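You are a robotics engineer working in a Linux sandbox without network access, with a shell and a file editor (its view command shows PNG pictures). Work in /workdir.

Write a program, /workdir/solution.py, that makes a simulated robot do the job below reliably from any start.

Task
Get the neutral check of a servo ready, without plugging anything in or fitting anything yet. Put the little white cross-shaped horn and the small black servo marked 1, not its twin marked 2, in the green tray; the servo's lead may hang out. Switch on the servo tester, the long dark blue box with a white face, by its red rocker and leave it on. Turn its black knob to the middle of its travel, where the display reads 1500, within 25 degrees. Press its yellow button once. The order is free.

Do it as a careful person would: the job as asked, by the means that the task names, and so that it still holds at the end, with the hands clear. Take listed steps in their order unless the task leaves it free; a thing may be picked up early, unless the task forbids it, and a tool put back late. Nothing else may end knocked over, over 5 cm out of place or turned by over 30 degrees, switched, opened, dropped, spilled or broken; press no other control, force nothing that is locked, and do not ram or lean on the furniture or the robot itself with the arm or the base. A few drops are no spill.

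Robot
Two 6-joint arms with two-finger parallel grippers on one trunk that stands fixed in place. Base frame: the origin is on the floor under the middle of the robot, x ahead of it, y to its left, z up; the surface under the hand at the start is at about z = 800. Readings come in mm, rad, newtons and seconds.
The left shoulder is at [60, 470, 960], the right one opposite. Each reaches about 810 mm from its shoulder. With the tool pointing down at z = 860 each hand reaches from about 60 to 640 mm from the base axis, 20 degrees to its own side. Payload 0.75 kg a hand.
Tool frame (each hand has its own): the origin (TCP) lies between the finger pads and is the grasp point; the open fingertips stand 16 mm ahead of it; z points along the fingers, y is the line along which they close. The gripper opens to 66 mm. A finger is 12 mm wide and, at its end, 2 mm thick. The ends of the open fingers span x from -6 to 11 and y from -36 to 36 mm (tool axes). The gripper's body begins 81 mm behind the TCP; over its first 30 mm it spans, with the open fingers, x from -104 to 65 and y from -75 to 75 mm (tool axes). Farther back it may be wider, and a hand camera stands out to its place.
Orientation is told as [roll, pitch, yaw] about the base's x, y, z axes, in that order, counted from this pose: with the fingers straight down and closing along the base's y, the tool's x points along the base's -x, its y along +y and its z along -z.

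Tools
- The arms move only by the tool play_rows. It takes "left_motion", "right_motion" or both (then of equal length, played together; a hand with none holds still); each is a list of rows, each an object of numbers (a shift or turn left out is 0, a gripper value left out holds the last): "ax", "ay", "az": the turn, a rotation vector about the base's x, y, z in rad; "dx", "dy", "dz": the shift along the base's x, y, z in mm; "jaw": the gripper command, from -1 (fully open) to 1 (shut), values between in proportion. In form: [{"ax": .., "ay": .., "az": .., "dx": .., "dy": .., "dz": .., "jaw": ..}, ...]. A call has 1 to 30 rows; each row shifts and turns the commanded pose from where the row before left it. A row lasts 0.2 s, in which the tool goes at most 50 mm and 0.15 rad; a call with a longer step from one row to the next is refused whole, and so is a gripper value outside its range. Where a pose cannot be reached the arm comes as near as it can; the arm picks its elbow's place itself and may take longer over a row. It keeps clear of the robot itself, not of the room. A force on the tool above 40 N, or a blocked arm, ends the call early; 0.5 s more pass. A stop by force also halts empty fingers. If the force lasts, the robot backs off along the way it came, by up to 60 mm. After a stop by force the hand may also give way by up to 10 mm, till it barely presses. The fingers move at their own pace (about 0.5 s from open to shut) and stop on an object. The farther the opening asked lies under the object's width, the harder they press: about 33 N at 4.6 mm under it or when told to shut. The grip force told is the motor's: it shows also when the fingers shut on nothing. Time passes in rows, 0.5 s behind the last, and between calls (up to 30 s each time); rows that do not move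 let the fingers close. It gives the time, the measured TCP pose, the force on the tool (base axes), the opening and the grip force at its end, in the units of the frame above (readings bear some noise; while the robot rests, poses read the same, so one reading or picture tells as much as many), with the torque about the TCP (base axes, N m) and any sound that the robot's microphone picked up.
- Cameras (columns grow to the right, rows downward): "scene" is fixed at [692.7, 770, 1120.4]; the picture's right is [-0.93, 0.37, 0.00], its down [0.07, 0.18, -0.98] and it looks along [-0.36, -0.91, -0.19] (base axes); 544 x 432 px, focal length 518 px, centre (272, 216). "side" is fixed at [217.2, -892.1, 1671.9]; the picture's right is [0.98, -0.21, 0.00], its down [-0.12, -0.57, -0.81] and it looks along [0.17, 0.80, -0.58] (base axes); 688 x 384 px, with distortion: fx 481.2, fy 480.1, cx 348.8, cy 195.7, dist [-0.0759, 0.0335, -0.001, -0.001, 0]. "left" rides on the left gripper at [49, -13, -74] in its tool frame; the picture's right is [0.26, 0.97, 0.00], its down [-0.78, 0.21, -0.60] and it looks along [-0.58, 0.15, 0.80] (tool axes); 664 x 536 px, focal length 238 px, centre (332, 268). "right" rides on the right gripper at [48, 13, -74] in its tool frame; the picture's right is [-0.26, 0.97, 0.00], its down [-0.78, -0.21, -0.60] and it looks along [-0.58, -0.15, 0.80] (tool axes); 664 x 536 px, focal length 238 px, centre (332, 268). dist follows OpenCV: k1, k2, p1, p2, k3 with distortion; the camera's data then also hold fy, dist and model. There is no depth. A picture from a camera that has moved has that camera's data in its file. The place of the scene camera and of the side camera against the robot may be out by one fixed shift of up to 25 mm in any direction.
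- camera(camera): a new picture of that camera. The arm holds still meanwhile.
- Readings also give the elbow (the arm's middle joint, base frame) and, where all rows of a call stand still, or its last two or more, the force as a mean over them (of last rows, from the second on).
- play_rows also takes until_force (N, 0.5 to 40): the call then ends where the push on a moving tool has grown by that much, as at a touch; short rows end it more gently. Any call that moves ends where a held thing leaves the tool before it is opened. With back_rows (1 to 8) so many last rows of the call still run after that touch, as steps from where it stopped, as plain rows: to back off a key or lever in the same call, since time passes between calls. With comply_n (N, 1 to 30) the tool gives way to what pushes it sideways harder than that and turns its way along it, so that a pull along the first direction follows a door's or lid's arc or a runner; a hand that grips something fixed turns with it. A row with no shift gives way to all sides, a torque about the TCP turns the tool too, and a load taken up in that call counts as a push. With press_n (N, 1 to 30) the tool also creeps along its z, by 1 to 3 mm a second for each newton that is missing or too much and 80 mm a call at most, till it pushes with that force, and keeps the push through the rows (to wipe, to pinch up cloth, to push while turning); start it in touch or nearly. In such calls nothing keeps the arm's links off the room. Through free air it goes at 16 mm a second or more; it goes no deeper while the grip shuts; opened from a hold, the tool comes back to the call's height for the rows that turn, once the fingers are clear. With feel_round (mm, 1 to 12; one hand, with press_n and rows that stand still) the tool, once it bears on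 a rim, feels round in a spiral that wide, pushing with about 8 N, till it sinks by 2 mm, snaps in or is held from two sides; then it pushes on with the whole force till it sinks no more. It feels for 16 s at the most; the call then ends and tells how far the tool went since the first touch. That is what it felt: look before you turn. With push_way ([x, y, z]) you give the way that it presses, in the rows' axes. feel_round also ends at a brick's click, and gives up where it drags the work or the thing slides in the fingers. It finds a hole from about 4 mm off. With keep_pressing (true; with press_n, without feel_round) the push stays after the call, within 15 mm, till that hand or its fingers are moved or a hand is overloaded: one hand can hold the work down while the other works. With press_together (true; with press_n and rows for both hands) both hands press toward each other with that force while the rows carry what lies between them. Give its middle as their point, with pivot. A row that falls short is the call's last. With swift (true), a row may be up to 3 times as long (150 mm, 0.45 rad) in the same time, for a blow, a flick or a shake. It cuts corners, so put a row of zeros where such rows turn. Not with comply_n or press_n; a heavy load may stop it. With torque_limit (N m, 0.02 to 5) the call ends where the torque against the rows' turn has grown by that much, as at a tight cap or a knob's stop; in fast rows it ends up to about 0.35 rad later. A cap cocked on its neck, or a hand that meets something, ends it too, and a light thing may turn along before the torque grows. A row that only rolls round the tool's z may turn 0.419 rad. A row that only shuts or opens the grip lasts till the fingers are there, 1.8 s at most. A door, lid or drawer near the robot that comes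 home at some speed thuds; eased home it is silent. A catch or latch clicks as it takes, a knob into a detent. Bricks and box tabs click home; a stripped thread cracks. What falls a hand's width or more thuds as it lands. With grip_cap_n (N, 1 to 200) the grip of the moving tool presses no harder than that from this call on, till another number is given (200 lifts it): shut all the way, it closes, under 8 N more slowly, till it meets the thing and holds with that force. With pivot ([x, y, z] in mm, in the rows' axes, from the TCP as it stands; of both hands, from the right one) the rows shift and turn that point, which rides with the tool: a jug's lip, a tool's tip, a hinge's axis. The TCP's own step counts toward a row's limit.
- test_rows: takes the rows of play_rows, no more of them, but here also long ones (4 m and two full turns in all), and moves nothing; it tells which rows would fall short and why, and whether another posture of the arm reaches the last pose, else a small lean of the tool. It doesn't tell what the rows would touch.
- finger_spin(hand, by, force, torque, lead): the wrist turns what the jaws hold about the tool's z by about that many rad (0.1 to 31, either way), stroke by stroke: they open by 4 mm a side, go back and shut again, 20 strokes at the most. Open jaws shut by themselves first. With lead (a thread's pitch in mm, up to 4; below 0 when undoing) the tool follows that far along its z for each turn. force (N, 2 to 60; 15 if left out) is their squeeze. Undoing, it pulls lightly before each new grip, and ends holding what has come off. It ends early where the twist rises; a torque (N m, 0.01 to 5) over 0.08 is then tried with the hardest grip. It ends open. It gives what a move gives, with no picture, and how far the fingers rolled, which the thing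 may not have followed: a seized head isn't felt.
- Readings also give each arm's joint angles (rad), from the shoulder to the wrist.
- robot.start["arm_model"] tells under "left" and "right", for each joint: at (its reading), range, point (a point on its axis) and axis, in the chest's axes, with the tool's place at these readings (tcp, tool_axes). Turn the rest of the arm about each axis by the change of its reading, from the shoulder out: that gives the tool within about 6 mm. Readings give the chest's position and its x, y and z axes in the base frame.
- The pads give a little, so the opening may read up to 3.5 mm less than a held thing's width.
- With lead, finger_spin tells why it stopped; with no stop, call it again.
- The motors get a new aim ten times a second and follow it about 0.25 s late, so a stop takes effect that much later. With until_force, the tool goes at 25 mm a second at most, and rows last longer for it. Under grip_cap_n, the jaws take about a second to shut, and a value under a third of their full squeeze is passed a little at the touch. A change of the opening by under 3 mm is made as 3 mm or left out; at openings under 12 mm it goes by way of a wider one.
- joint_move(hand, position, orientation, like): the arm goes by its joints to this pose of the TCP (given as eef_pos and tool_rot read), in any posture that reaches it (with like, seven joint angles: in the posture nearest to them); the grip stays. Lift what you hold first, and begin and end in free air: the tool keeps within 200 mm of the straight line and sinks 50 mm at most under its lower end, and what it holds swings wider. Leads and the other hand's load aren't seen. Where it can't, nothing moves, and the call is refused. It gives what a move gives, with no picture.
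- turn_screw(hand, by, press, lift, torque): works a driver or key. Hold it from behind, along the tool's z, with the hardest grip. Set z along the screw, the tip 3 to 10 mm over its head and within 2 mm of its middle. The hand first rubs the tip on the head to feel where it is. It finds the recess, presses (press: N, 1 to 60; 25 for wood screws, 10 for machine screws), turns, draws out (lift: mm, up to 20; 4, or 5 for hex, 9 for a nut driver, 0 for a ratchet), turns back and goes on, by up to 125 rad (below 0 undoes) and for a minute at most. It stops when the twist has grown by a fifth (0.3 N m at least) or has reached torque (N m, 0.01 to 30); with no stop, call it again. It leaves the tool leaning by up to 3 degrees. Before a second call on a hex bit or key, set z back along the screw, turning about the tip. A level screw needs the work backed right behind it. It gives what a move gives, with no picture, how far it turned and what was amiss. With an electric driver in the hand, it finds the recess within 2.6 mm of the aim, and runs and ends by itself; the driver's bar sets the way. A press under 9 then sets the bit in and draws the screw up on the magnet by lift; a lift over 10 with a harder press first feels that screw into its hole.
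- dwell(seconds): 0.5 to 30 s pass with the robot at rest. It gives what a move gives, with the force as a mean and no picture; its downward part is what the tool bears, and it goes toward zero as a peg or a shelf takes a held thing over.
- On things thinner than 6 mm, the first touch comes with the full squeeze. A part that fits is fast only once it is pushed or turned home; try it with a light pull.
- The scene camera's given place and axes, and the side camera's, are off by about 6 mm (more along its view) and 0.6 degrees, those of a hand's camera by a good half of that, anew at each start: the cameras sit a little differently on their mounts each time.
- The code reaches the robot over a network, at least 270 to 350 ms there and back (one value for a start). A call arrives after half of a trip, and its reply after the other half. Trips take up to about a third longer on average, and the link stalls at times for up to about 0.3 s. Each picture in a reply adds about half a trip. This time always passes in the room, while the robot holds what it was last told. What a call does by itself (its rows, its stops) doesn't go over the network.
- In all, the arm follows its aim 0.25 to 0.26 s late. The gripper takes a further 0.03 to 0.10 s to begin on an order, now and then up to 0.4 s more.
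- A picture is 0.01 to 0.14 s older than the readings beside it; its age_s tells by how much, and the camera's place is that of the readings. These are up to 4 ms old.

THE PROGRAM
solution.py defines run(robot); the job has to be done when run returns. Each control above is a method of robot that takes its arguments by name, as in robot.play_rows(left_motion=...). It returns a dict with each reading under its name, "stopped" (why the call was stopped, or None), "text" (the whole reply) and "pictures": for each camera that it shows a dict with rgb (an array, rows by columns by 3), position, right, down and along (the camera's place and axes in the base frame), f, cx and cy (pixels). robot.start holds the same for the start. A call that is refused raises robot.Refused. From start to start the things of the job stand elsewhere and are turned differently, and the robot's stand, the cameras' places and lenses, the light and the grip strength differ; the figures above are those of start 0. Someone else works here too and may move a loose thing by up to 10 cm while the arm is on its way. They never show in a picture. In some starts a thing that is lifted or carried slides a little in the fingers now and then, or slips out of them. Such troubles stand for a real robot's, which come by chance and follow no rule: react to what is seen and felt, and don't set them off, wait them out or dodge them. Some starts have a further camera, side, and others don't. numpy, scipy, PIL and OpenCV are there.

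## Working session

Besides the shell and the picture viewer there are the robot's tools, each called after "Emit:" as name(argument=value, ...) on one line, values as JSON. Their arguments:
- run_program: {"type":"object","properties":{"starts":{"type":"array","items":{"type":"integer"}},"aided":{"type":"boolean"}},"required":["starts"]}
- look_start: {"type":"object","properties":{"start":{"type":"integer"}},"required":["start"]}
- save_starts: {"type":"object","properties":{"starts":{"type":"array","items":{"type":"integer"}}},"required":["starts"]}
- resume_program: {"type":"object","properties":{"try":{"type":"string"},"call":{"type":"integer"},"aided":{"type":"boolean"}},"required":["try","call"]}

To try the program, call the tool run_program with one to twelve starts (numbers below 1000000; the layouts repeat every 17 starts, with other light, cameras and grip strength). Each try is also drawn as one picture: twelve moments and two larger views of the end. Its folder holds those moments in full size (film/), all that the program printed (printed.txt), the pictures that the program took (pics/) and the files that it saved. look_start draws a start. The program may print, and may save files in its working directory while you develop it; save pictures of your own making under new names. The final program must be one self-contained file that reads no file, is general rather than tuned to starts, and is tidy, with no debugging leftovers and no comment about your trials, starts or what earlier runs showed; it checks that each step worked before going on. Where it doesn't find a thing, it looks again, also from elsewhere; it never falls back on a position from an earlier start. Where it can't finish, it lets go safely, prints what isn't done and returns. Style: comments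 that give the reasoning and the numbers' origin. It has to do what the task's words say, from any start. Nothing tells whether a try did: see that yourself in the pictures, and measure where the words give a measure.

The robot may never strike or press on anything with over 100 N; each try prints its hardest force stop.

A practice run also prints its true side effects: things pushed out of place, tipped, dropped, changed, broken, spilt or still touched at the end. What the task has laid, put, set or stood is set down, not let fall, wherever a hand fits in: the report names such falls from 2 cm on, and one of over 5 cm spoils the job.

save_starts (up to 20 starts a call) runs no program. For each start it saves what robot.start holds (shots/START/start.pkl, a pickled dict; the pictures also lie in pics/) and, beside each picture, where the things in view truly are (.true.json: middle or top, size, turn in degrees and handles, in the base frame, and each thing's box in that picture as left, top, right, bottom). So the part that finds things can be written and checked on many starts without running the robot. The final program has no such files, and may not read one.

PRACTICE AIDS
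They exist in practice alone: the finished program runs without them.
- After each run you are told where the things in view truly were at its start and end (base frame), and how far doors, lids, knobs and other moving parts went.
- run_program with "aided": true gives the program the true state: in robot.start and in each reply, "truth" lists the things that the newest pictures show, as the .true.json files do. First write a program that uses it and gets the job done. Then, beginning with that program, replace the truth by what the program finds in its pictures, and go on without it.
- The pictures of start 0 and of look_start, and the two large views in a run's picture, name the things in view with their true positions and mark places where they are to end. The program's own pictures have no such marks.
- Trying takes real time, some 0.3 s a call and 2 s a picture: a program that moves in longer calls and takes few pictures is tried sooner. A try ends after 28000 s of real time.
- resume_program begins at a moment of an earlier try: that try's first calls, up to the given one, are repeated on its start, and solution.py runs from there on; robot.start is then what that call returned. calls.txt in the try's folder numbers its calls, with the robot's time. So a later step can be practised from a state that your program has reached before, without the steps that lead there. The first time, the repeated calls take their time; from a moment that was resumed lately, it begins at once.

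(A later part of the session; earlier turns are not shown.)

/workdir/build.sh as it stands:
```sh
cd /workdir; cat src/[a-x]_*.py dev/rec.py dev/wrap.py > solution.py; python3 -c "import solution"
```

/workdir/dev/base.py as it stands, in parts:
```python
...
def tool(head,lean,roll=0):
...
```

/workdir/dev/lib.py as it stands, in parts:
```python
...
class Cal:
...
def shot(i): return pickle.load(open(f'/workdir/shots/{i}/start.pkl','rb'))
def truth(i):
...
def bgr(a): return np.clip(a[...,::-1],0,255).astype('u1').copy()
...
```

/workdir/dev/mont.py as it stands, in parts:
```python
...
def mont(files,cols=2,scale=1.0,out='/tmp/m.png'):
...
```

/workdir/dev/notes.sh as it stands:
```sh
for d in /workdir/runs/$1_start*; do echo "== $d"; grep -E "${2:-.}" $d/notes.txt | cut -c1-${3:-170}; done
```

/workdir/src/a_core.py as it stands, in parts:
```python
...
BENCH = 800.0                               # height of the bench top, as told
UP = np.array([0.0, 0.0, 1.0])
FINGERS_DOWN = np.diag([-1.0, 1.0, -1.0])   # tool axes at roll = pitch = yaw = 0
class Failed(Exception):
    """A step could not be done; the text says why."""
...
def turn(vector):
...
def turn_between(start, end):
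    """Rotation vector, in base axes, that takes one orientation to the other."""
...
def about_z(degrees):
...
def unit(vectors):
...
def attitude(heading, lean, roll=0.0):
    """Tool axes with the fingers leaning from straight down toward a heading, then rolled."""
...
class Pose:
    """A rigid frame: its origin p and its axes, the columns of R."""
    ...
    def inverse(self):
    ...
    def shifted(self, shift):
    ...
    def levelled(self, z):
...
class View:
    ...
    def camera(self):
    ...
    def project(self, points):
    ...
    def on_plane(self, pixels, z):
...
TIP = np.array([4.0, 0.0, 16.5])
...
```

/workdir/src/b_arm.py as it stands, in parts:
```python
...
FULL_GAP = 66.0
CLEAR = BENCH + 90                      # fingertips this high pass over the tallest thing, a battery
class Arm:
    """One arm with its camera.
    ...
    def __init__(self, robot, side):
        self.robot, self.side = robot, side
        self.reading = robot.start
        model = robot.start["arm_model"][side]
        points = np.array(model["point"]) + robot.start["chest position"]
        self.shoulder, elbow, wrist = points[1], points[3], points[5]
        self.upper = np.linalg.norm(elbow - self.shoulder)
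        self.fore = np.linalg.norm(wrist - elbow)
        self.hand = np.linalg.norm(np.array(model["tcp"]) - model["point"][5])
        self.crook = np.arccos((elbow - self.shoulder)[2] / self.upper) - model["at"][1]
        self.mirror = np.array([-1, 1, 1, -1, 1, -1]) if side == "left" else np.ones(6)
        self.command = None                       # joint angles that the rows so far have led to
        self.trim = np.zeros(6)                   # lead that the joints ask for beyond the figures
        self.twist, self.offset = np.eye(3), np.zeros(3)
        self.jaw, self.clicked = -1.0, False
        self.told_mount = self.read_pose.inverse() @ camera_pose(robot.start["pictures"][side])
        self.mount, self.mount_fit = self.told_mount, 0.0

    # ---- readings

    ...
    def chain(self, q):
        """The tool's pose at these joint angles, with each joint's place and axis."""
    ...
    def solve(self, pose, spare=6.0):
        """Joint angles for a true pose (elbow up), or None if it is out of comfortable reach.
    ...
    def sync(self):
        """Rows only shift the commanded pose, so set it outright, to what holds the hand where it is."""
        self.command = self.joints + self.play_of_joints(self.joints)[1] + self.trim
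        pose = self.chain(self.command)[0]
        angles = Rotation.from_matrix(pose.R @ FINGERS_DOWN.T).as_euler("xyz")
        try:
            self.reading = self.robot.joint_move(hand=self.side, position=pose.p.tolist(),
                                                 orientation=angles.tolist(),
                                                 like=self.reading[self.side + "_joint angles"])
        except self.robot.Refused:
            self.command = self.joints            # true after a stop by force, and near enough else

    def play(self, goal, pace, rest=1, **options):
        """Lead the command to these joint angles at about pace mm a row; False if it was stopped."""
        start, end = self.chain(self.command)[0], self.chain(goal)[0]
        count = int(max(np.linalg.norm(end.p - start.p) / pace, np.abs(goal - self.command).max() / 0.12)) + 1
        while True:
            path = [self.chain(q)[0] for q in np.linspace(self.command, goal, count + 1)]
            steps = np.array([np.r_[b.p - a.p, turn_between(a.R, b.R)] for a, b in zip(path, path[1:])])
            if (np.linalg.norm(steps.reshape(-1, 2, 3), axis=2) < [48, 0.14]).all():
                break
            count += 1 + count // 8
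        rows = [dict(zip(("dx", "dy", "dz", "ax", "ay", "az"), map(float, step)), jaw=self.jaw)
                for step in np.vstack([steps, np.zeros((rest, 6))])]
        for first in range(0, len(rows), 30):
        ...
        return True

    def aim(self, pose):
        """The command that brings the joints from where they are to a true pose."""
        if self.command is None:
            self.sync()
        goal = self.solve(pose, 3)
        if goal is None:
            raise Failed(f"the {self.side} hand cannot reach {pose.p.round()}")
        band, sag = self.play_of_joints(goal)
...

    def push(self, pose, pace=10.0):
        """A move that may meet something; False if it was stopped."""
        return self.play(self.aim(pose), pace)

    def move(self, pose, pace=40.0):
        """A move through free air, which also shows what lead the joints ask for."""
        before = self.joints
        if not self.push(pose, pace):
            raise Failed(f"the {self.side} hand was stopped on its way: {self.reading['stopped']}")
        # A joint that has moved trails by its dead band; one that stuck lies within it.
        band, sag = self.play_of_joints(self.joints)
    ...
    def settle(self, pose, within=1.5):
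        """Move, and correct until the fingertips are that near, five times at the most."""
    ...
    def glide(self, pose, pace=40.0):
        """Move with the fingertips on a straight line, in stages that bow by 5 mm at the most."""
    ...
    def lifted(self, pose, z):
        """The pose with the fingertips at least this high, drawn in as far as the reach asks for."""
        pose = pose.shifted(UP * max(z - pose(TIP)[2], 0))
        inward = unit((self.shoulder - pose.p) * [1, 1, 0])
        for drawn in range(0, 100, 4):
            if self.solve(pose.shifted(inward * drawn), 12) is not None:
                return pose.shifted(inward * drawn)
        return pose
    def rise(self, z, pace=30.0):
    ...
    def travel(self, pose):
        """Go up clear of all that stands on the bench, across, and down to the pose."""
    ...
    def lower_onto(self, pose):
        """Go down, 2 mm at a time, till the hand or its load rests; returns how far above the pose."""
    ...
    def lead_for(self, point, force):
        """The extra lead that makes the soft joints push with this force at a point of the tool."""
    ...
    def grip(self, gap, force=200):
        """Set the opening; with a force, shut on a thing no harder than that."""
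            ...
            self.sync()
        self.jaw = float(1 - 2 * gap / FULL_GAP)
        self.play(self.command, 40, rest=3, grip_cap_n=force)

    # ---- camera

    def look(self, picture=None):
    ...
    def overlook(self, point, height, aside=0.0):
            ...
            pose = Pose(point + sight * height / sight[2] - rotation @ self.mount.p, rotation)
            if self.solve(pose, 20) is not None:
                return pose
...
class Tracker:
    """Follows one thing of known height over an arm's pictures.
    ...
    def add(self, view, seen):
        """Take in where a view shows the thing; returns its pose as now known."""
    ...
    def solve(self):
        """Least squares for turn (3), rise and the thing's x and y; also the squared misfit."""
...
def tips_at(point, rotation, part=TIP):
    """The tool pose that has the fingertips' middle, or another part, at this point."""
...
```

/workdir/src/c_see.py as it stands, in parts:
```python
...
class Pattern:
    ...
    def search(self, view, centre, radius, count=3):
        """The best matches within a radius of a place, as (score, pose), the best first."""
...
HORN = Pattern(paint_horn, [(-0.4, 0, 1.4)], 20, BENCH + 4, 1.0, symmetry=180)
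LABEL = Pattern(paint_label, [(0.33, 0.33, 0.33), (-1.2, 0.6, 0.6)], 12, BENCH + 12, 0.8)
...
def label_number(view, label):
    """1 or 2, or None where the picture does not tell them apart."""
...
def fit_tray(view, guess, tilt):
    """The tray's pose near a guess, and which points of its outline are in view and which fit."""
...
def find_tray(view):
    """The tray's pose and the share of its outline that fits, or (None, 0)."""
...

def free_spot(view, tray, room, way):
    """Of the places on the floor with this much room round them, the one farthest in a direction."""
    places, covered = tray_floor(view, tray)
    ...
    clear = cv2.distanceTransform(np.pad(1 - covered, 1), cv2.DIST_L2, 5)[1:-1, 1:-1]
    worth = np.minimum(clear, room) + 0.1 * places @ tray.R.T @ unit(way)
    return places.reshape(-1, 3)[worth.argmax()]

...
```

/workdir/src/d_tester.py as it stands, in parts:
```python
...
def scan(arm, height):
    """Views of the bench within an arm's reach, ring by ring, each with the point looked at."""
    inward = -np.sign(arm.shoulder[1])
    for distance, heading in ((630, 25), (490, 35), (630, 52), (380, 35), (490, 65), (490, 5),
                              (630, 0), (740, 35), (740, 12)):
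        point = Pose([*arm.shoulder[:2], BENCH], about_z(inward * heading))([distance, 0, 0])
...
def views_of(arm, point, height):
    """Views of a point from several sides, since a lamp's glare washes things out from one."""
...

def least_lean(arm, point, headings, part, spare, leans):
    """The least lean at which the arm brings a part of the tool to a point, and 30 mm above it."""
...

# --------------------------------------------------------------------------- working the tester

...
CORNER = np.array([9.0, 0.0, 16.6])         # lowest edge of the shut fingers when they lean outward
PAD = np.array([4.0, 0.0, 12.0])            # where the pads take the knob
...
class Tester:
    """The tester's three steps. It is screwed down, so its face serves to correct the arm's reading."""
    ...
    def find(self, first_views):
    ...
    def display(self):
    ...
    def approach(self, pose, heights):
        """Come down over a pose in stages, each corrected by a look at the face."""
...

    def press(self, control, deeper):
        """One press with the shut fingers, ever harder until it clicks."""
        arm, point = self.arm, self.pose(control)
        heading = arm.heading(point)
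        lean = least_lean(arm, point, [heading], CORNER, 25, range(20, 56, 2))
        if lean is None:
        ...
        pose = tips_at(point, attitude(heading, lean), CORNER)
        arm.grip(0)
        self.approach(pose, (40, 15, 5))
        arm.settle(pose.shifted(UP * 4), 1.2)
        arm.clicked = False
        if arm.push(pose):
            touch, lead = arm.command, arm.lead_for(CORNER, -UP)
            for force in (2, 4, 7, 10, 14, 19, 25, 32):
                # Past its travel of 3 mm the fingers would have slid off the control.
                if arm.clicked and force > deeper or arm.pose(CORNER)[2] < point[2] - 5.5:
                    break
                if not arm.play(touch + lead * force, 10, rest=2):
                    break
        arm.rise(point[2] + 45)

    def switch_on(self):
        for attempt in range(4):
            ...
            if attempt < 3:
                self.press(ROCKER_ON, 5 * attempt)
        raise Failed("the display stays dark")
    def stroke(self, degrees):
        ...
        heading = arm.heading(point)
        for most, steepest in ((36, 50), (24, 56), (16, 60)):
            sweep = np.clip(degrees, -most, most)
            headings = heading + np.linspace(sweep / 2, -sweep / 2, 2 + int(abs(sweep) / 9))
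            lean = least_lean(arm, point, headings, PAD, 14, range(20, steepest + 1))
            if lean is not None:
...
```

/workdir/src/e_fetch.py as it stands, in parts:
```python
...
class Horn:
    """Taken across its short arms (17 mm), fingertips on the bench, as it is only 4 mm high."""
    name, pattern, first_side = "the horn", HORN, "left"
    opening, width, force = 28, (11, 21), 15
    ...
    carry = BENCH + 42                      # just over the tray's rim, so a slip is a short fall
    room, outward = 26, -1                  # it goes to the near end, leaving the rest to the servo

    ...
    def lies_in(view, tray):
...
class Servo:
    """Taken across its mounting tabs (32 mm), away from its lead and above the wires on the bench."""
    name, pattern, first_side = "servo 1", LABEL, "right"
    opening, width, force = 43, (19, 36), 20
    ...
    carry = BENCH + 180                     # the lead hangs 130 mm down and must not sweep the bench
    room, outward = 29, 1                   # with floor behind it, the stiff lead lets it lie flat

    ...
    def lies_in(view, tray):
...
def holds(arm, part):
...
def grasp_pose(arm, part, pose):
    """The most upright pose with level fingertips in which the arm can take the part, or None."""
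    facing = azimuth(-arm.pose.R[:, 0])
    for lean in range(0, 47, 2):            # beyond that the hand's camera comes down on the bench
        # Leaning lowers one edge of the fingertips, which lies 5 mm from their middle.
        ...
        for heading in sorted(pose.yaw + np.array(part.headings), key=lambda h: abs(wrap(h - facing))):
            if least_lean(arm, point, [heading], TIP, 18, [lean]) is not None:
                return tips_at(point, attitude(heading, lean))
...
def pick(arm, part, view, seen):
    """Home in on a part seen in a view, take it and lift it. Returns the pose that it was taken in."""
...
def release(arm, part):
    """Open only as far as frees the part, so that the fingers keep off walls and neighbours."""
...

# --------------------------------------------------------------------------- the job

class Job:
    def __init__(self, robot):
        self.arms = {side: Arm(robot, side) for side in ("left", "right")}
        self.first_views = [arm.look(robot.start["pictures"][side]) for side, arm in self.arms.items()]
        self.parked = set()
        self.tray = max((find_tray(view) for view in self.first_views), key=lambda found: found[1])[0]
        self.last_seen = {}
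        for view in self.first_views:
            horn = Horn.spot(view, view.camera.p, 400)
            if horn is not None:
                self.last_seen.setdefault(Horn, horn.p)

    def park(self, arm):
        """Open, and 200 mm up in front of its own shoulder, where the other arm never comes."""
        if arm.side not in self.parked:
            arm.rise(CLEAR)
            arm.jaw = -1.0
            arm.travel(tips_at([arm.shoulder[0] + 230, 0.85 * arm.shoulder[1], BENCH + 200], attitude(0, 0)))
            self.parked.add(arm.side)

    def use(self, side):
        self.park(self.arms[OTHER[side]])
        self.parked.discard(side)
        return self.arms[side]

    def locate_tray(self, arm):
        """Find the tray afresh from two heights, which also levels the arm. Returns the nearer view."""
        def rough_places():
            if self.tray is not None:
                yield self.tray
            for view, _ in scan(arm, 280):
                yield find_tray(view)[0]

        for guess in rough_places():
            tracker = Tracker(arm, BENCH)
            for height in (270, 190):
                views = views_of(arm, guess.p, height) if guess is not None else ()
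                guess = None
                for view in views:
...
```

```bash
cd /workdir && sh dev/notes.sh 008 'STOPPED|SOUND|display|FAILED|rest|gap|there|final|locate|tray' 150
```

```text
== /workdir/runs/008_start36
[12] display dark
[24] SOUND 24 heard: click
[27] display 1000
[29] display 1000
[48] display 1270
[68] display 1480
[70] display 1480
[82] SOUND 82 heard: click
[85] display centred
[92] tray left [391.7 150.  800. ] 30 0.98 [-1.5  1.   0.1] [ 1.1 -0.8  2. ]
[95] locate the horn [360.4 275.  816.3] [355.5 268.8 809.3]
[114] gap 16.0
[118] there [ 1.  -0.1 -1.3] 83 83
[124] rest 0.6 [-45.  20.   3.] 16.0 [-5.0, 6.7, -1.3]
[133] tray left [392.3 149.  800. ] 31 0.95 [-1.6  1.3  0.4] [ 1.1 -0.8  0.6]
[144] tray right [393.  166.7 800. ] 35 0.88 [0.9 0.9 0.7] [0.  0.  1.4]
[149] locate servo 1 [ 631.1 -203.8  800. ] None
[152] locate servo 1 [ 461.5 -188.9  800. ] None
[155] locate servo 1 [448.   26.4 800. ] [633.1 -88.1 821.3]
[174] gap 31.5
[175] FAILED the tray is out of reach of the hand that has servo 1
[179] STOPPED 179 stopped in row 2 (right hand): the force on the tool passed its limit at 40 N (the readings are from after the stop); the commanded 
[186] tray right [405.4 176.9 800. ] 26 0.67 [ 4.1 -1.1 -3.1] [ 0.   0.  -7.3]
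[186] final True True
== /workdir/runs/008_start40
[11] display dark
[25] SOUND 25 heard: click
[28] display 1000
[30] display 1000
[52] display 1110
[56] STOPPED 56 stopped in row 2 (left hand): the force on the tool passed its limit at 40 N (the readings are from after the stop); the commanded pos
[60] display 1110
[73] SOUND 73 heard: click
[76] display centred
[83] tray left [375.7 -90.8 800. ] 96 0.96 [ 0.9 -2.3 -0.5] [-0.1 -0.6  1.5]
[87] locate the horn [334.5 196.8 814.7] [342.2 203.7 809.8]
[106] gap 15.9
[112] there [-0.2  1.1  0.2] 69 69
[117] rest 2.3 [45. 20.  3.] 15.9 [-10.1, 17.7, -3.7]
[121] STOPPED 121 stopped in row 2 (left hand): the force on the tool passed its limit at 40 N (the readings are from after the stop); the commanded p
[121] FAILED the left hand was stopped on its way: stopped in row 2 (left hand): the force on the tool passed its limit at 40 N (the readings are from
[125] STOPPED 125 stopped in row 3 (left hand): the force on the tool passed its limit at 40 N (the readings are from after the stop); the commanded p
[125] FAILED the left hand was stopped on its way: stopped in row 3 (left hand): the force on the tool passed its limit at 40 N (the readings are from
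[132] tray left [376.2 -89.7 800. ] 96 0.98 [ 0.8 -2.4 -0.3] [-0.1 -0.6 -0.6]
[143] tray right [369.8 -88.6 800. ] 92 0.94 [-1.   1.1  0.2] [ 0.   0.  -1.1]
[147] locate servo 1 [ 631.  -203.7  800. ] [ 633.9 -199.6  816. ]
[166] gap 31.5
[174] there [-2.2  0.8  0.2] 97 91
[176] there [ 0.7 -0.1 -0. ] 81 78
[181] rest 2.6 [ 42. -17.   3.] 31.5 [7.0, 8.2, -2.9]
[190] tray right [371.3 -87.5 800. ] 92 0.92 [-1.   0.9  0.4] [ 0.   0.  -2.7]
[194] tray right [371. -88. 800.] 92 0.92 [-1.2  0.9  0.3] [ 0.   0.  -2.6]
[194] final True True
== /workdir/runs/008_start42
[14] display dark
[31] SOUND 31 heard: click
[34] display 1000
[36] display 1000
[57] display 1300
[78] display 1500
[80] display 1500
[91] SOUND 91 heard: click
[94] display centred
[101] tray left [393.9 121.6 800. ] 163 1.0 [ 3.5 -2.1 -0. ] [-1.1  0.7 -0.9]
[105] locate the horn [348.5 336.7 809.7] [354.6 357.4 809.2]
[123] gap 16.0
[127] there [-2.5  0.3 -1.9] 70 70
[133] rest 0.8 [ 45. -20.   3.] 16.0 [1.6, -1.6, -1.2]
[141] tray left [391.3 120.6 800. ] 163 0.99 [ 3.1 -1.1  0. ] [-1.1  0.7 -1. ]
[152] tray right [392.8 122.5 800. ] 164 0.76 [1.2 1.7 0.7] [0.  0.  2.3]
[157] locate servo 1 [ 631.1 -203.8  800. ] [ 626.4 -105.3  812. ]
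[161] STOPPED 161 stopped in row 2 (right hand): the force on the tool passed its limit at 40 N (the readings are from after the stop); the commanded 
[161] FAILED the right hand was stopped on its way: stopped in row 2 (right hand): the force on the tool passed its limit at 40 N (the readings are fr
[166] STOPPED 166 stopped in row 2 (right hand): the force on the tool passed its limit at 40 N (the readings are from after the stop); the commanded 
[166] FAILED the right hand was stopped on its way: stopped in row 2 (right hand): the force on the tool passed its limit at 40 N (the readings are fr
[170] STOPPED 170 stopped in row 3 (right hand): the force on the tool passed its limit at 40 N (the readings are from after the stop); the commanded 
[170] FAILED the right hand was stopped on its way: stopped in row 3 (right hand): the force on the tool passed its limit at 40 N (the readings are fr
[179] tray right [392.1 125.7 800. ] 164 0.78 [1.7 2.1 1. ] [0. 0. 3.]
[183] locate servo 1 [ 626.4 -105.3  812. ] [ 628.6 -101.1  816.1]
[201] gap 31.5
[205] STOPPED 205 stopped in row 3 (right hand): the force on the tool passed its limit at 40 N (the readings are from after the stop); the commanded 
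[205] FAILED the right hand was stopped on its way: stopped in row 3 (right hand): the force on the tool passed its limit at 40 N (the readings are fr
[223] tray right [391.7 127.  800. ] 162 0.79 [ 2.3  3.  -0.5] [0.  0.  3.4]
[227] locate servo 1 [ 628.6 -101.1  816.1] [ 630.7 -100.1  817.2]
[246] gap 31.5
[254] there [-1.5 -4.  -1.1] 85 84
[256] there [-0.1  0.  -1. ] 83 71
[262] rest 1.0 [-42. -17.   3.] 31.5 [15.0, 24.5, -0.9]
[271] tray right [391.7 127.5 800. ] 161 0.77 [ 2.7  3.6 -1.6] [0.  0.  2.3]
[275] tray right [389.3 123.8 800. ] 160 0.83 [ 2.5  3.8 -1.5] [0.  0.  2.6]
[275] final True True
```

```bash
cd /workdir && cat > dev/t19.py <<'EOF'
from lib import *
rows=[]
for d in sorted(glob.glob('/workdir/runs/00[6-9]_start*'))+sorted(glob.glob('/workdir/runs/01*_start*')):
    start,log=pickle.load(open(d+'/log.pkl','rb'))
    class Rb: pass
    Rb.start=start; A={s:Arm(Rb,s) for s in('left','right')}; prev=start
    for n,(name,kw,rep) in enumerate(log):
        if name=='play_rows':
            side='left' if 'left_motion' in kw else 'right'; a=A[side]
            def sp(r):
                a.reading=r; q=a.joints; return a.upper+a.fore-np.linalg.norm(a.chain(q)[1][3]-a.shoulder),q,a.read_pose
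            s0,q0,P0=sp(prev); s1,q1,P1=sp(rep); F=np.linalg.norm(rep[side+'_force'])
            rows.append((s1,F))
            if rep['stopped']:
                m=kw[side+'_motion']; tot=np.sum([[r[k] for k in('dx','dy','dz')] for r in m],0)
                print(d[-11:],n+1,side,'spare',round(s0),round(s1),'rows',len(m),'tot',tot,'moved',P1.p-P0.p,'dq',(q1-q0)*1000,'F0',prev[side+'_force'],'F',rep[side+'_force'],rep['stopped'][:20])
        prev=rep
rows=np.array(rows); print(a.upper,a.fore,a.hand)
for lo,hi in((0,10),(10,15),(15,20),(20,25),(25,30),(30,40),(40,60),(60,100),(100,400)):
    r=rows[(rows[:,0]>=lo)&(rows[:,0]<hi),1]
    if len(r): print(lo,hi,len(r),np.percentile(r,[50,90,100]))
EOF
cd dev; python3 t19.py
```

```text
008_start36 179 right spare 13 14 rows 2 tot [ 0.68 -0.43 -3.63] moved [0.1 0.6 1.4] dq [ 0. -3.  5.  4. -9.  0.] F0 [-2.6, -2.8, -9.3] F [11.9, 7.3, 5.3] stopped in row 2 (ri
008_start40 56 left spare 13 16 rows 2 tot [-0.26  0.39 22.42] moved [-1.1  1.8 -8.3] dq [  0.  -9.  47.  28. -41. -24.] F0 [-26.0, 20.2, 2.7] F [1.5, -0.8, 0.2] stopped in row 2 (le
008_start40 121 left spare 12 15 rows 3 tot [-2.13 16.24 59.26] moved [-0.4  2.9 18.2] dq [  2. -61.  60.   0. -23.   4.] F0 [-2.7, 5.5, -7.7] F [-16.7, 29.3, -5.2] stopped in row 2 (le
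008_start40 125 left spare 16 21 rows 3 tot [-2.26 13.78 63.94] moved [-1.3  5.4 21.7] dq [  4. -77.  73.  -4. -28.   5.] F0 [-9.2, 15.8, -7.2] F [-15.8, 25.7, -6.8] stopped in row 3 (le
008_start42 161 right spare 13 15 rows 2 tot [-0.89 -0.82 15.01] moved [-1.7 -0.4 -9.3] dq [  2.   0.  30.  -3. -21.   0.] F0 [-33.8, -18.5, -2.8] F [-19.6, -10.5, -3.9] stopped in row 2 (ri
008_start42 166 right spare 15 18 rows 4 tot [-92.15  47.45  28.05] moved [-9.6  4.7 16.1] dq [ 16. -52.  49. -14.  -5.  26.] F0 [6.8, 3.2, -7.4] F [-30.7, -18.3, -4.6] stopped in row 2 (ri
008_start42 170 right spare 18 22 rows 4 tot [-87.84  46.37  39.25] moved [-14.4   5.9   4.3] dq [ 25. -40.  53. -21.   0.  31.] F0 [23.6, 13.7, 2.0] F [-28.5, -18.7, -5.4] stopped in row 3 (ri
008_start42 205 right spare 15 17 rows 5 tot [-65.6   72.92  -6.75] moved [-13.8  18.4   7.9] dq [ 41. -28.  30. -22. -19.  45.] F0 [-3.0, -1.4, -10.2] F [-28.1, -18.1, -9.9] stopped in row 3 (ri
305.8395657857237 299.9898998299776 199.71865210840974
10 15 35 [26.4  35.79 38.63]
15 20 80 [20.81 35.07 37.84]
20 25 113 [21.48 36.11 39.75]
25 30 72 [19.23 34.47 37.89]
30 40 81 [20.36 32.44 37.96]
40 60 53 [25.74 31.36 33.41]
60 100 26 [22.31 25.95 27.67]
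100 400 207 [13.29 18.11 23.79]
```

```bash
cd /workdir && python3 - <<'EOF'
s=open('src/b_arm.py').read()
a=s.index('    def play(self'); b=s.index('    def aim(self')
s=s[:a]+'''    def slack(self, q):
        """How many mm the arm is short of being stretched."""
        return self.upper + self.fore - np.linalg.norm(self.chain(q)[1][3] - self.shoulder)

    def rows_to(self, goal, pace):
        """Steps (shift, turn) that lead the command to these joint angles, at most pace mm each.

        Near full stretch the joints' friction reads as up to 38 N, and any haste takes that over the
        40 N stop. So shoulder and elbow go slowly there, and every move starts gently.
        """
        fine = np.linspace(self.command, goal, 21)
        swing = np.abs(fine[1] - fine[0])
        shifts = np.linalg.norm(np.diff([self.chain(q)[0].p for q in fine], axis=0), axis=1)
        speeds = np.interp([self.slack(q) for q in fine[1:]], [20, 45, 110], [0.012, 0.03, 0.1])
        # A row may turn the tool by 0.15 rad, and the joints' turns may add up.
        rows = np.r_[0, np.cumsum(np.maximum(np.maximum(shifts / pace, swing[1:3].max() / speeds),
                                             max(swing.sum() / 0.145, 1e-6)))]
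        count = int(rows[-1]) + 1
        marks = np.r_[0, 0.35, np.arange(1, count + 1)] * rows[-1] / count
        path = [self.chain(self.command + share * (goal - self.command))[0]
                for share in np.interp(marks, rows, np.linspace(0, 1, 21))]
        return [np.r_[b.p - a.p, turn_between(a.R, b.R)] for a, b in zip(path, path[1:])]

    def play(self, steps, **options):
        """Play steps with the present opening; False if the call was stopped."""
        rows = [dict(zip(("dx", "dy", "dz", "ax", "ay", "az"), map(float, step)), jaw=self.jaw) for step in steps]
        for first in range(0, len(rows), 30):
            self.reading = self.robot.play_rows(**{self.side + "_motion": rows[first:first + 30]}, **options)
            self.clicked |= "click" in self.reading["text"]
            if self.reading["stopped"]:
                self.sync()
                return False
        return True

    def lead(self, goal, pace):
        """Bring the command to these joint angles, and give the arm a row's time to follow."""
        steps, self.command = self.rows_to(goal, pace), goal
        return self.play(steps + [np.zeros(6)])

'''+s[b:]
s=s.replace('''        if self.command is None:
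            self.sync()
        goal = self.solve(pose, 3)''','''        goal = self.solve(pose, 3)''')
s=s.replace('''        return self.play(self.aim(pose), pace)
''','''        return self.lead(self.aim(pose), pace)
''')
s=s.replace('''        before = self.joints
        if not self.push(pose, pace):
            raise Failed(f"the {self.side} hand was stopped on its way: {self.reading['stopped']}")
''','''        for slower in (1, 2, 4):
            before, gap = self.joints, self.gap
            if self.push(pose, pace / slower):
                break
            # Only near full stretch can friction be taken for a collision; there, try again.
            if slower == 4 or self.slack(self.joints) > 55 or (self.jaw == 1 and self.gap < gap - 8):
                raise Failed(f"the {self.side} hand was stopped on its way")
''')
s=s.replace('''        if self.command is None:
            self.sync()
        self.jaw = float(1 - 2 * gap / FULL_GAP)
        self.play(self.command, 40, rest=3, grip_cap_n=force)
''','''        self.jaw = float(1 - 2 * gap / FULL_GAP)
        for _ in range(2):                        # a stop by force halts the fingers too
            if self.play(np.zeros((4, 6)), grip_cap_n=force):
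                break
''')
s=s.replace('''        pose = pose.shifted(UP * max(z - pose(TIP)[2], 0))
        inward = unit((self.shoulder - pose.p) * [1, 1, 0])
        for drawn in range(0, 100, 4):
            if self.solve(pose.shifted(inward * drawn), 12) is not None:
''','''        angles = self.solve(pose, 0)
        spare = 12 if angles is None else np.clip(self.slack(angles) - 3, 10, 35)
        pose = pose.shifted(UP * max(z - pose(TIP)[2], 0))
        inward = unit((self.shoulder - pose.p) * [1, 1, 0])
        for drawn in range(0, 150, 3):
            if self.solve(pose.shifted(inward * drawn), spare) is not None:
''')
s=s.replace("if self.solve(pose, 20) is not None:","if self.solve(pose, 40 if lean < 45 else 20) is not None:")
s=s.replace('''        self.mount, self.mount_fit = self.told_mount, 0.0
''','''        self.mount, self.mount_fit = self.told_mount, 0.0
        self.sync()
''').replace('''        self.command = None                       # joint angles that the rows so far have led to
''','''        self.command = self.joints                # joint angles that the rows so far have led to
''')
s=s.replace('''        angles = Rotation.from_matrix(pose.R @ FINGERS_DOWN.T).as_euler("xyz")
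        try:
            self.reading = self.robot.joint_move(hand=self.side, position=pose.p.tolist(),
                                                 orientation=angles.tolist(),
                                                 like=self.reading[self.side + "_joint angles"])
        except self.robot.Refused:
            self.command = self.joints            # true after a stop by force, and near enough else
''','''        angles = Rotation.from_matrix(pose.R @ FINGERS_DOWN.T).as_euler("xyz")
        try:
            self.reading = self.robot.joint_move(hand=self.side, position=pose.p.tolist(),
                                                 orientation=angles.tolist(),
                                                 like=self.reading[self.side + "_joint angles"])
        except self.robot.Refused:
            self.command = self.joints            # where a stop leaves the command
        if self.reading.get("stopped"):
            self.command = self.joints
''')
open('src/b_arm.py','w').write(s)
EOF
python3 - <<'EOF'
import pickle,glob
for d in ('/workdir/runs/008_start42','/workdir/runs/008_start40'):
    start,log=pickle.load(open(d+'/log.pkl','rb'))
    for n,(name,kw,rep) in enumerate(log):
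        if name=='joint_move' or rep['stopped']:
            side=kw.get('hand') or ('left' if 'left_motion' in kw else 'right')
            print(n+1,name,[round(x,1) for x in kw.get('position',[])],log[n-1][2][side+'_eef_pos'],rep[side+'_eef_pos'],rep['time_s']-log[n-1][2]['time_s'],rep['stopped'] and rep['text'][:0])
print(log[55][2]['text'][:900])
EOF
grep -n "right" runs/008_start36/calls.txt | sed -n 14,24p | cut -c1-120; ls runs/008_start36/pics | grep right.png | tr '\n' ' '
```

```text
1 joint_move [288.2, -21.8, 1070.8] [294.5, -399.5, 1014.5] [289.6, -20.7, 1055.1] -380.0 None
6 joint_move [330.7, 346.5, 1141.0] [332.3, 346.2, 1133.5] [332.3, 346.2, 1133.5] 2.0999999999999996 None
161 play_rows [] [629.0, -104.2, 905.2] [627.3, -104.6, 895.9] 1.5999999999999943 
163 joint_move [629.3, -103.2, 919.2] [627.3, -104.6, 895.9] [626.4, -104.8, 892.0] 1.6000000000000227 None
166 play_rows [] [625.7, -105.5, 901.6] [616.1, -100.8, 917.7] 1.200000000000017 
168 joint_move [618.2, -99.8, 942.6] [616.1, -100.8, 917.7] [617.0, -101.4, 915.6] 1.5999999999999943 None
170 play_rows [] [616.8, -101.5, 915.1] [602.4, -95.6, 919.4] 1.200000000000017 
172 joint_move [604.0, -94.0, 943.8] [602.4, -95.6, 919.4] [602.9, -96.1, 917.7] 1.6999999999999886 None
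205 play_rows [] [611.0, -114.0, 990.0] [597.2, -95.6, 997.9] 1.400000000000034 
207 joint_move [598.4, -96.8, 1020.7] [597.2, -95.6, 997.9] [597.1, -95.8, 1004.2] 1.599999999999966 None
1 joint_move [269.5, -105.5, 1106.4] [292.9, -398.8, 1019.6] [270.7, -103.8, 1095.1] -271.79999999999995 None
5 joint_move [348.3, 232.6, 1066.9] [348.5, 232.0, 1057.5] [348.7, 232.2, 1057.6] 1.5999999999999996 None
56 play_rows [] [688.5, 54.5, 900.1] [687.4, 56.3, 891.8] 1.5 
57 joint_move [690.6, 55.7, 919.4] [687.4, 56.3, 891.8] [687.6, 55.8, 892.5] 1.0999999999999943 None
121 play_rows [] [352.0, -48.3, 889.1] [351.6, -45.4, 907.3] 1.3000000000000114 
123 joint_move [352.0, -47.1, 926.6] [351.6, -45.4, 907.3] [351.4, -44.7, 903.4] 1.5999999999999943 None
125 play_rows [] [350.9, -44.5, 904.7] [349.6, -39.1, 926.4] 1.3000000000000114 
127 joint_move [350.1, -40.7, 946.4] [349.6, -39.1, 926.4] [349.7, -39.5, 924.0] 1.6999999999999886 None
time_s: 79.5
left_eef_pos: [687.4, 56.3, 891.8]
left_tool_rot: [-0.101, -0.969, -0.358]
left_force: [1.5, -0.8, 0.2]
left_torque: [-0.06, 0.04, -0.01]
left_finger_gap: 37.8
left_grip_force: 0.0
left_joint angles: [0.611, 1.068, 0.0, 0.663, -0.244, 0.456, 0.363]
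left_elbow: [299.0, 302.9, 1052.0]
right_eef_pos: [292.4, -399.7, 1017.6]
right_tool_rot: [0.007, -0.012, 0.0]
right_force: [1.4, 0.8, 2.7]
right_torque: [-0.12, 0.31, 0.0]
right_finger_gap: 66.0
right_grip_force: 0.0
right_joint angles: [0.291, -0.382, 0.0, 2.098, 0.003, 1.414, 0.29]
right_elbow: [6.0, -485.9, 1261.0]
left joints allow a turn about the tool's z of: [3.316, -2.618]
chest position: [-0.0, 0.1, 959.9]
chest axes: [[1.0, 0.0, 0.0], [0.0, 1.0, 0.0], [0.0, 0.0, 1.0]]
stops so far: 1, the hardest at 40 N
stopped in row 2 (left hand): the force on the tool passed its limit at 40 N (the readings are from after the stop); 
000_right.png 170_right.png 172_right.png 178_right.png 181_right.png 185_right.png 190_right.png 194_right.png 197_right.png 205_right.png 208_right.png 217_right.png 219_right.png 
```

```bash
cd /workdir && cat > dev/replay.py <<'EOF'
from lib import *
def load(run):
    start,log=pickle.load(open(f'/workdir/runs/{run}/log.pkl','rb'))
    cal={s:Cal(start,s) for s in('left','right')}
    def view(n,twist=(0,0,0),off=(0,0,0)):
        name,kw,rep=log[n-1]; v=cal[kw['camera']].view(rep); v.tool=Pose(v.tool.p+off,turn(np.radians(twist))@v.tool.R); return v
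    return start,log,view
EOF
cd dev; python3 - <<'EOF'
from replay import *
start,log,view=load('008_start36')
ims=[]
for n in (149,152,155):
    v=view(n); ims.append(bgr(v.rgb*(0.6+0.4*v.free[...,None])))
    print([(round(float(s),2),p.p.round(),round(p.yaw),label_number(v,p)) for s,p in LABEL.search(v,np.array([630,-130]),200,5)])
mont(ims,3,0.95)
EOF
```

```text
[(0.93, array([ 583., -106.,  809.]), -36, 2), (0.6, array([ 592., -102.,  798.]), 136, None), (0.56, array([ 685., -141.,  812.]), -145, None), (0.51, array([ 581., -326.,  825.]), 95, None), (0.44, array([ 559., -123.,  813.]), 104, None)]
[(0.87, array([ 575., -101.,  819.]), -35, None), (0.84, array([622., -99., 822.]), -33, None), (0.65, array([ 590., -102.,  813.]), 133, None), (0.6, array([648., -94., 811.]), 126, None), (0.6, array([671., -71., 814.]), -86, None)]
[(0.86, array([631., -91., 825.]), -36, 1), (0.73, array([ 669., -104.,  807.]), 140, None), (0.73, array([579., -94., 825.]), -36, None), (0.55, array([544., -97., 825.]), 142, None), (0.54, array([546., -82., 819.]), -141, None)]
```

View /tmp/m.png

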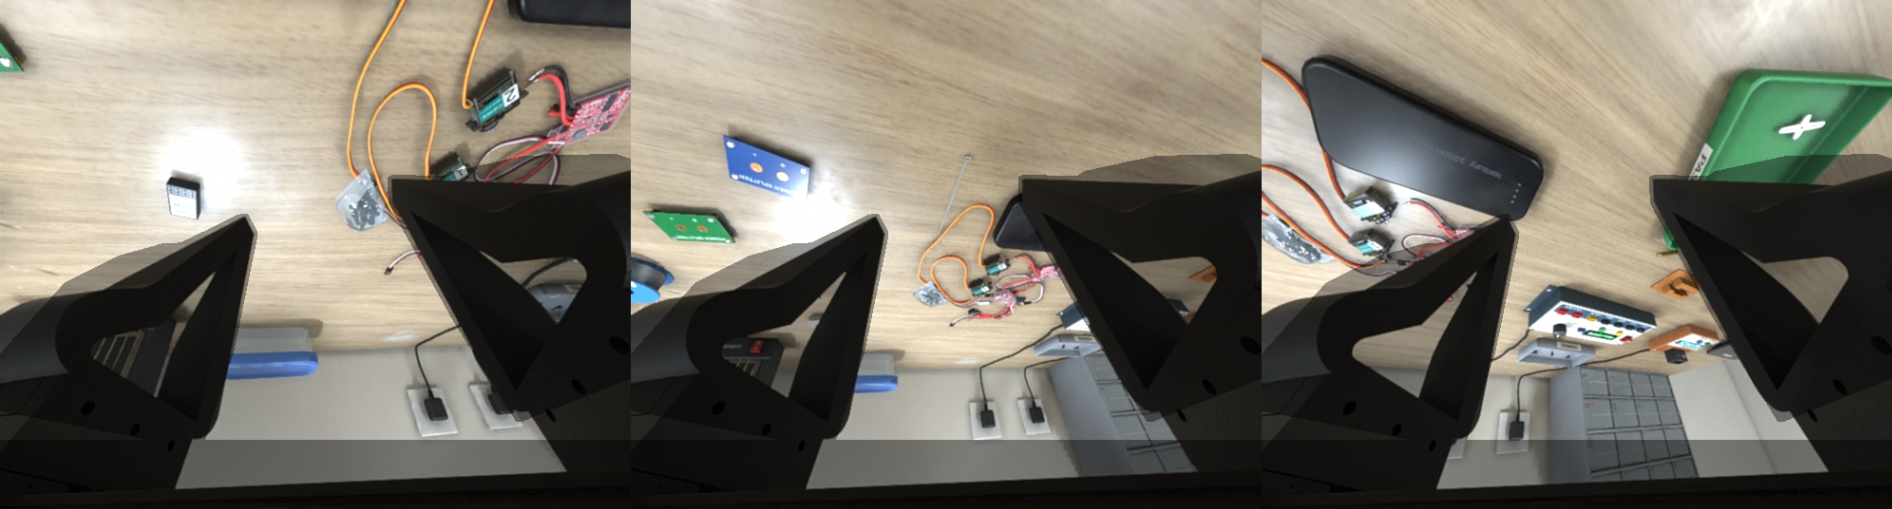

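```bash
cd /workdir && python3 - <<'EOF'
s=open('src/b_arm.py').read()
s=s.replace('''            self.reading = self.robot.play_rows(**{self.side + "_motion": rows[first:first + 30]}, **options)
''','''            try:
                self.reading = self.robot.play_rows(**{self.side + "_motion": rows[first:first + 30]}, **options)
            except self.robot.Refused as refusal:
                self.sync()
                raise Failed(f"a move was refused: {refusal}")
''')
open('src/b_arm.py','w').write(s)

s=open('src/d_tester.py').read()
s=s.replace('''    for distance, heading in ((630, 25), (490, 35), (630, 52), (380, 35), (490, 65), (490, 5),
                              (630, 0), (740, 35), (740, 12)):''','''    for distance, heading in ((500, 35), (640, 30), (640, 55), (500, 65), (360, 45), (360, 10),
                              (500, 5), (640, 10)):''')
a=s.index('def least_lean'); b=s.index('# --------------------------------------------------------------------------- working the tester')
s=s[:a]+'''def least_lean(arm, point, headings, part, leans):
    """The least lean at which the arm brings a part of the tool to a point, and 30 mm above it.

    Leaning gives the arm slack, but makes views and grips poorer, so a steep lean settles for less.
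    """
    for lean in leans:
        spare = np.interp(lean, [30, 58], [42, 12])
        if all(arm.solve(tips_at(point + UP * lift, attitude(heading, lean), part), spare) is not None
               for heading in headings for lift in (0, 30)):
            return lean
    return None


'''+s[b:]
s=s.replace("least_lean(arm, point, [heading], CORNER, 25, range(20, 56, 2))","least_lean(arm, point, [heading], CORNER, range(20, 58, 2))")
s=s.replace("least_lean(arm, point, headings, PAD, 14, range(20, steepest + 1))","least_lean(arm, point, headings, PAD, range(20, steepest + 1))")
s=s.replace("((36, 50), (24, 56), (16, 60))","((36, 53), (24, 56), (18, 60))")
a=s.index('        arm.grip(0)\n'); b=s.index('    def switch_on')
s=s[:a]+'''        arm.grip(0)
        arm.clicked = False
        self.approach(pose, (40, 15, 6))
        arm.settle(pose.shifted(UP * 4), 1.2)
        if not arm.clicked and arm.push(pose):
            touch, lead = arm.command, arm.lead_for(CORNER, -UP)
            for force in (2, 4, 7, 10, 14, 19, 25, 32):
                last = arm.clicked and force > firm       # one step past the click takes it fully home
                # Well past the travel of 3 mm, the fingers would have slid off the control.
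                if not arm.lead(touch + lead * force, 10) or last or arm.pose(CORNER)[2] < point[2] - 5.5:
                    break
        arm.rise(point[2] + 45)

'''+s[b:]
s=s.replace("def press(self, control, deeper):","def press(self, control, firm):").replace('''"""One press with the shut fingers, ever harder until it clicks."""''','''"""One press with the shut fingers, ever harder until it clicks, and with at least firm N."""''')
s=s.replace("5 * attempt","8 * attempt")
open('src/d_tester.py','w').write(s)

s=open('src/c_see.py').read()
s=s.replace('''def free_spot(view, tray, room, way):
    """Of the places on the floor with this much room round them, the one farthest in a direction."""''','''def free_spot(view, tray, room, shoulder, best):
    """Of the places on the floor with this much room, the one whose distance from a shoulder is best."""''')
s=s.replace('''    worth = np.minimum(clear, room) + 0.1 * places @ tray.R.T @ unit(way)
''','''    distance = np.linalg.norm((tray(places) - shoulder)[..., :2], axis=2)
    worth = np.minimum(clear, room) - 0.15 * np.abs(distance - best)
''')
open('src/c_see.py','w').write(s)

s=open('src/e_fetch.py').read()
s=s.replace("room, outward = 26, -1                  # it goes to the near end, leaving the rest to the servo","room, best_distance = 26, 250           # it goes to a near corner, leaving the rest to the servo")
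s=s.replace("room, outward = 29, 1                   # with floor behind it, the stiff lead lets it lie flat","room, best_distance = 29, 690           # far in, if in reach: on the rim the stiff lead props it up")
s=s.replace("for lean in range(0, 47, 2): ","for lean in range(0, 51, 2): ").replace("least_lean(arm, point, [heading], TIP, 18, [lean])","least_lean(arm, point, [heading], TIP, [lean])")
a=s.index('# --------------------------------------------------------------------------- the job')
s=s[:a]+'''# --------------------------------------------------------------------------- the job

OTHER = {"left": "right", "right": "left"}
TRIES = 6


class Job:
    def __init__(self, robot):
        self.arms = {side: Arm(robot, side) for side in OTHER}
        self.first_views = [arm.look(robot.start["pictures"][side]) for side, arm in self.arms.items()]
        self.tray = max((find_tray(view) for view in self.first_views), key=lambda found: found[1])[0]
        self.parked = set()
        self.last_seen = {}
        self.in_hand = None                       # the part, and the pose in which it was taken
        self.set_down = set()

    def park(self, arm):
        """Open, and 200 mm up in front of its own shoulder, where the other arm never comes."""
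        if arm.side not in self.parked:
            arm.rise(CLEAR)
            arm.jaw = -1.0
            arm.travel(tips_at([arm.shoulder[0] + 230, 0.85 * arm.shoulder[1], BENCH + 200], attitude(0, 0)))
            self.parked.add(arm.side)

    def use(self, side):
        self.park(self.arms[OTHER[side]])
        self.parked.discard(side)
        return self.arms[side]

    def withdraw(self, arm, opening):
        """After a mishap: let go of what was gripped in vain, and lift the hand clear."""
        with suppress(Failed):
            if self.in_hand is None and arm.jaw == 1:
                arm.grip(opening)
            arm.rise(CLEAR if self.in_hand is None else self.in_hand[0].carry)

    # ---- the tester

    def work_tester(self):
        """Returns what is not done. The knob precedes the button, which takes the value off the display."""
        tester, undone = Tester(self.arms["left"]), []
        for name, step in (("switching the tester on", tester.switch_on),
                           ("turning the knob to 1500", tester.centre_knob),
                           ("pressing the yellow button", tester.press_button)):
            for _ in range(3):
                try:
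                    self.use("left")
                    if tester.pose is None:
                        tester.find(self.first_views)
                    step()
                    break
                except Failed as reason:
                    trouble = reason
                    NOTE('FAILED', reason); CAM(tester.arm)
                    self.withdraw(tester.arm, 38)
            else:
                undone.append(f"{name}: {trouble}")
        return undone

    # ---- finding

    def locate_tray(self, arm):
        """Find the tray afresh from two heights, which also levels the arm. Returns the nearer view."""
        for guess in chain([self.tray], (find_tray(view)[0] for view, _ in scan(arm, 280))):
            tracker = Tracker(arm, BENCH)
            for height, enough in ((270, 0.35), (190, 0.6)):
                views, guess = views_of(arm, guess.p, height) if guess else (), None
                for view in views:
                    seen, share = find_tray(view)
                    if share > enough:
                        guess = tracker.add(view, seen) if share > 0.6 else seen.levelled(BENCH)
                        break
            if guess:
                self.tray = guess
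                NOTE('tray', arm.side, guess.p, round(guess.yaw), round(share, 2), np.degrees(turn_between(np.eye(3), arm.twist)), arm.offset)
                return view
        raise Failed("the green tray was not found")

    def glimpses(self, arm, part):
        """Places worth a close look: where the part last was, then whatever resembles it from afar."""
        if part in self.last_seen:
            yield self.last_seen[part]
        first = ((view, view.camera.p + [150, 0, 0]) for view in self.first_views)
        for view, point in chain(first, scan(arm, part.view_height + 20)):
            for score, pose in part.pattern.search(view, point, 300, 5):
                if score > 0.74:
                    yield view.on_plane(view.project(pose.p), part.pattern.height)

    def locate(self, arm, part):
        """A close view that shows the part and its pose there, or (None, None)."""
        visited = []
        for near in self.glimpses(arm, part):
            if (np.linalg.norm((near - arm.shoulder)[:2]) > 780
                    or any(np.linalg.norm(near - other) < 30 for other in visited)):
                continue
            visited.append(near)
            for view in views_of(arm, near, part.view_height):
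                seen = part.spot(view, near, 170)
                NOTE('locate', part.name, near, seen and seen.p)
                if seen is not None:
                    self.last_seen[part] = seen.p
                    return view, seen
        return None, None

    def tray_is_there(self, arm):
        """From close above, only part of the outline shows: enough to confirm and refine its place."""
        pose, seen, fits = fit_tray(arm.look(), self.tray, 0.5)
        NOTE('there', pose.p - self.tray.p, seen.sum(), fits.sum())
        if fits.sum() < max(25, 0.6 * seen.sum()):
            return False
        self.tray = pose.levelled(BENCH)
        return True

    def shows_in_tray(self, arm, part, view):
        return any(part.lies_in(other, self.tray) for other in chain([view], views_of(arm, self.tray.p, 210)))

    # ---- carrying

    def set_pose(self, arm, spot):
        """The hand keeps the lean that it took the part with, if it can, so the part comes down flat."""
        part, taken = self.in_hand
        point, underside = self.tray(spot), taken.inverse()(taken(TIP) * [1, 1, 0] + UP * BENCH)
        leans = range(int(np.degrees(np.arccos(-taken.R[2, 2]))), 59)
        lean = least_lean(arm, point, [arm.heading(point)], underside, leans)
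        if lean is None:
            raise Failed(f"the tray is out of reach of the hand that has {part.name}")
        return tips_at(point, attitude(arm.heading(point), lean), underside)

    def set_in_tray(self, arm, view):
        """Carry the held part to a free place in the tray, lower it till it rests, and let go."""
        part = self.in_hand[0]
        spot = free_spot(view, self.tray, part.room, arm.shoulder, part.best_distance)
        arm.rise(part.carry)
        arm.glide(arm.lifted(self.set_pose(arm, spot), part.carry), 30)
        for height in (BENCH + 110, BENCH + 42):
            if height <= part.carry:
                arm.glide(arm.lifted(self.set_pose(arm, spot), height), 20)
                if not self.tray_is_there(arm):
                    raise Failed("the tray is no longer where it was seen")
        target = self.set_pose(arm, spot)
        arm.glide(target.shifted(UP * 14), 15)
        above = arm.lower_onto(target)
        NOTE('rest', round(above, 1), spot, arm.gap, arm.reading[arm.side + '_force']); CAM(arm)
        # Resting high may come from a part that has slid in the fingers, or from the tray's rim.
        if above > 7 and not self.tray_is_there(arm):
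            raise Failed("the tray is no longer where it was seen")
        self.in_hand = None
        self.last_seen[part] = self.tray(spot)
        self.set_down.add(part)
        release(arm, part)

    def put_back(self, arm):
        """What cannot be brought to the tray is set down where it was taken."""
        part, taken = self.in_hand
        with suppress(Failed):
            arm.rise(part.carry)
            arm.glide(arm.lifted(taken, part.carry), 30)
            arm.glide(taken.shifted(UP * 14), 20)
        with suppress(Failed):
            arm.lower_onto(taken)
        self.in_hand = None
        with suppress(Failed):
            release(arm, part)

    def fetch(self, part, side):
        """Bring a part into the tray and look that it lies there, starting over after each mishap.

        Returns what is not done, and the side of the arm that is now over the bench.
        """
        trouble = f"{part.name} was not found within reach"
        for attempt in range(TRIES + 1):
            arm = self.arms[side]
            try:
                self.use(side)
                if self.in_hand is None:
                    arm.jaw = -1.0
                tray_view = self.locate_tray(arm)
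                if self.in_hand is None:
                    if (part in self.set_down or attempt > 2) and self.shows_in_tray(arm, part, tray_view):
                        return [], side
                    if attempt == TRIES:
                        break
                    self.set_down.discard(part)
                    view, seen = self.locate(arm, part)
                    if seen is None or grasp_pose(arm, part, seen) is None:
                        side = OTHER[side]
                        continue
                    self.in_hand = part, pick(arm, part, view, seen)
                self.set_in_tray(arm, tray_view)
            except Failed as reason:
                trouble = reason
                NOTE('FAILED', reason); CAM(arm)
                if self.in_hand is not None and not holds(arm, part):
                    self.in_hand, self.last_seen[part] = None, arm.tip * [1, 1, 0] + UP * BENCH
                self.withdraw(arm, part.opening)
        if self.in_hand is not None:
            self.put_back(self.arms[side])
        return [f"putting {part.name} in the tray: {trouble}"], side


def run(robot):
    job = Job(robot)
    undone = job.work_tester()
    horn_undone, _ = job.fetch(Horn, "left")
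    servo_undone, side = job.fetch(Servo, "right")
    if not horn_undone:                           # the servo or its lead may have disturbed it
        horn_undone, _ = job.fetch(Horn, side)
    for arm in job.arms.values():
        with suppress(Failed):
            job.park(arm)
    undone += horn_undone + servo_undone
    print("\\n".join("Not done: " + what for what in undone) or "The neutral check is ready.")
'''
s=s.replace('''name, pattern, first_side = "the horn", HORN, "left"''','''name, pattern = "the horn", HORN''').replace('''name, pattern, first_side = "servo 1", LABEL, "right"''','''name, pattern = "servo 1", LABEL''')
open('src/e_fetch.py','w').write(s)
EOF
sed -i '1s/^/from contextlib import suppress\n/' src/a_core.py; sh build.sh; cd dev; python3 - <<'EOF'
from lib import *
class Rb:
    start=shot(6); Refused=KeyError
    def joint_move(**k): return Rb.start
a=Arm(Rb,'left'); r=Arm(Rb,'right')
for y in (45,95,145):
    p=np.array([687.3,y,836.8]); h=a.heading(p)
    print(y,[least_lean(a,p,[h-s/2,h,h+s/2],PAD,range(20,70)) for s in (36,24,18)], [least_lean(a,q,[a.heading(q)],CORNER,range(20,70)) for q in (p+[3,144,0],p+[-21,110,-4])])
    g=grasp_pose(r,Servo,Pose([637,y-245,812],about_z(-40))); print(np.degrees(np.arccos(-g.R[2,2])))
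for i in range(17):
    s=shot(i); t=truth(i); c=np.array(t['number one micro servo']['centre'])
    o=[]
    for side in ('left','right'):
        v=Cal(s,side).view(s)
        o.append([(round(float(sc),2),int(np.linalg.norm((p.p-c)[:2]))) for sc,p in LABEL.search(v,v.camera.p+[150,0,0],300,5) if sc>0.68])
    print(i,o)
EOF
```

```text
45 [58, 56, 55] [38, 36]
27.999999999999996
95 [50, 48, 48] [34, 32]
31.99999999999999
145 [43, 42, 42] [31, 27]
37.99999999999999
0 [[], [(0.76, 77), (0.73, 31)]]
1 [[], [(0.8, 12)]]
2 [[], [(0.78, 7), (0.72, 54), (0.68, 58)]]
3 [[], [(0.78, 21), (0.76, 66), (0.68, 49)]]
4 [[], [(0.76, 9), (0.68, 53)]]
5 [[], [(0.78, 30), (0.72, 94)]]
6 [[], [(0.77, 4)]]
7 [[], [(0.78, 9), (0.69, 75)]]
8 [[], [(0.79, 17), (0.69, 32)]]
9 [[], [(0.81, 26), (0.71, 71), (0.68, 68)]]
10 [[], [(0.72, 91), (0.72, 35)]]
11 [[], [(0.76, 8), (0.69, 75)]]
12 [[], [(0.79, 26), (0.7, 45), (0.7, 72)]]
13 [[], [(0.78, 44), (0.73, 76), (0.71, 94)]]
14 [[], [(0.76, 25)]]
15 [[], [(0.77, 78), (0.75, 25)]]
16 [[], [(0.78, 9), (0.74, 64), (0.69, 45)]]
```

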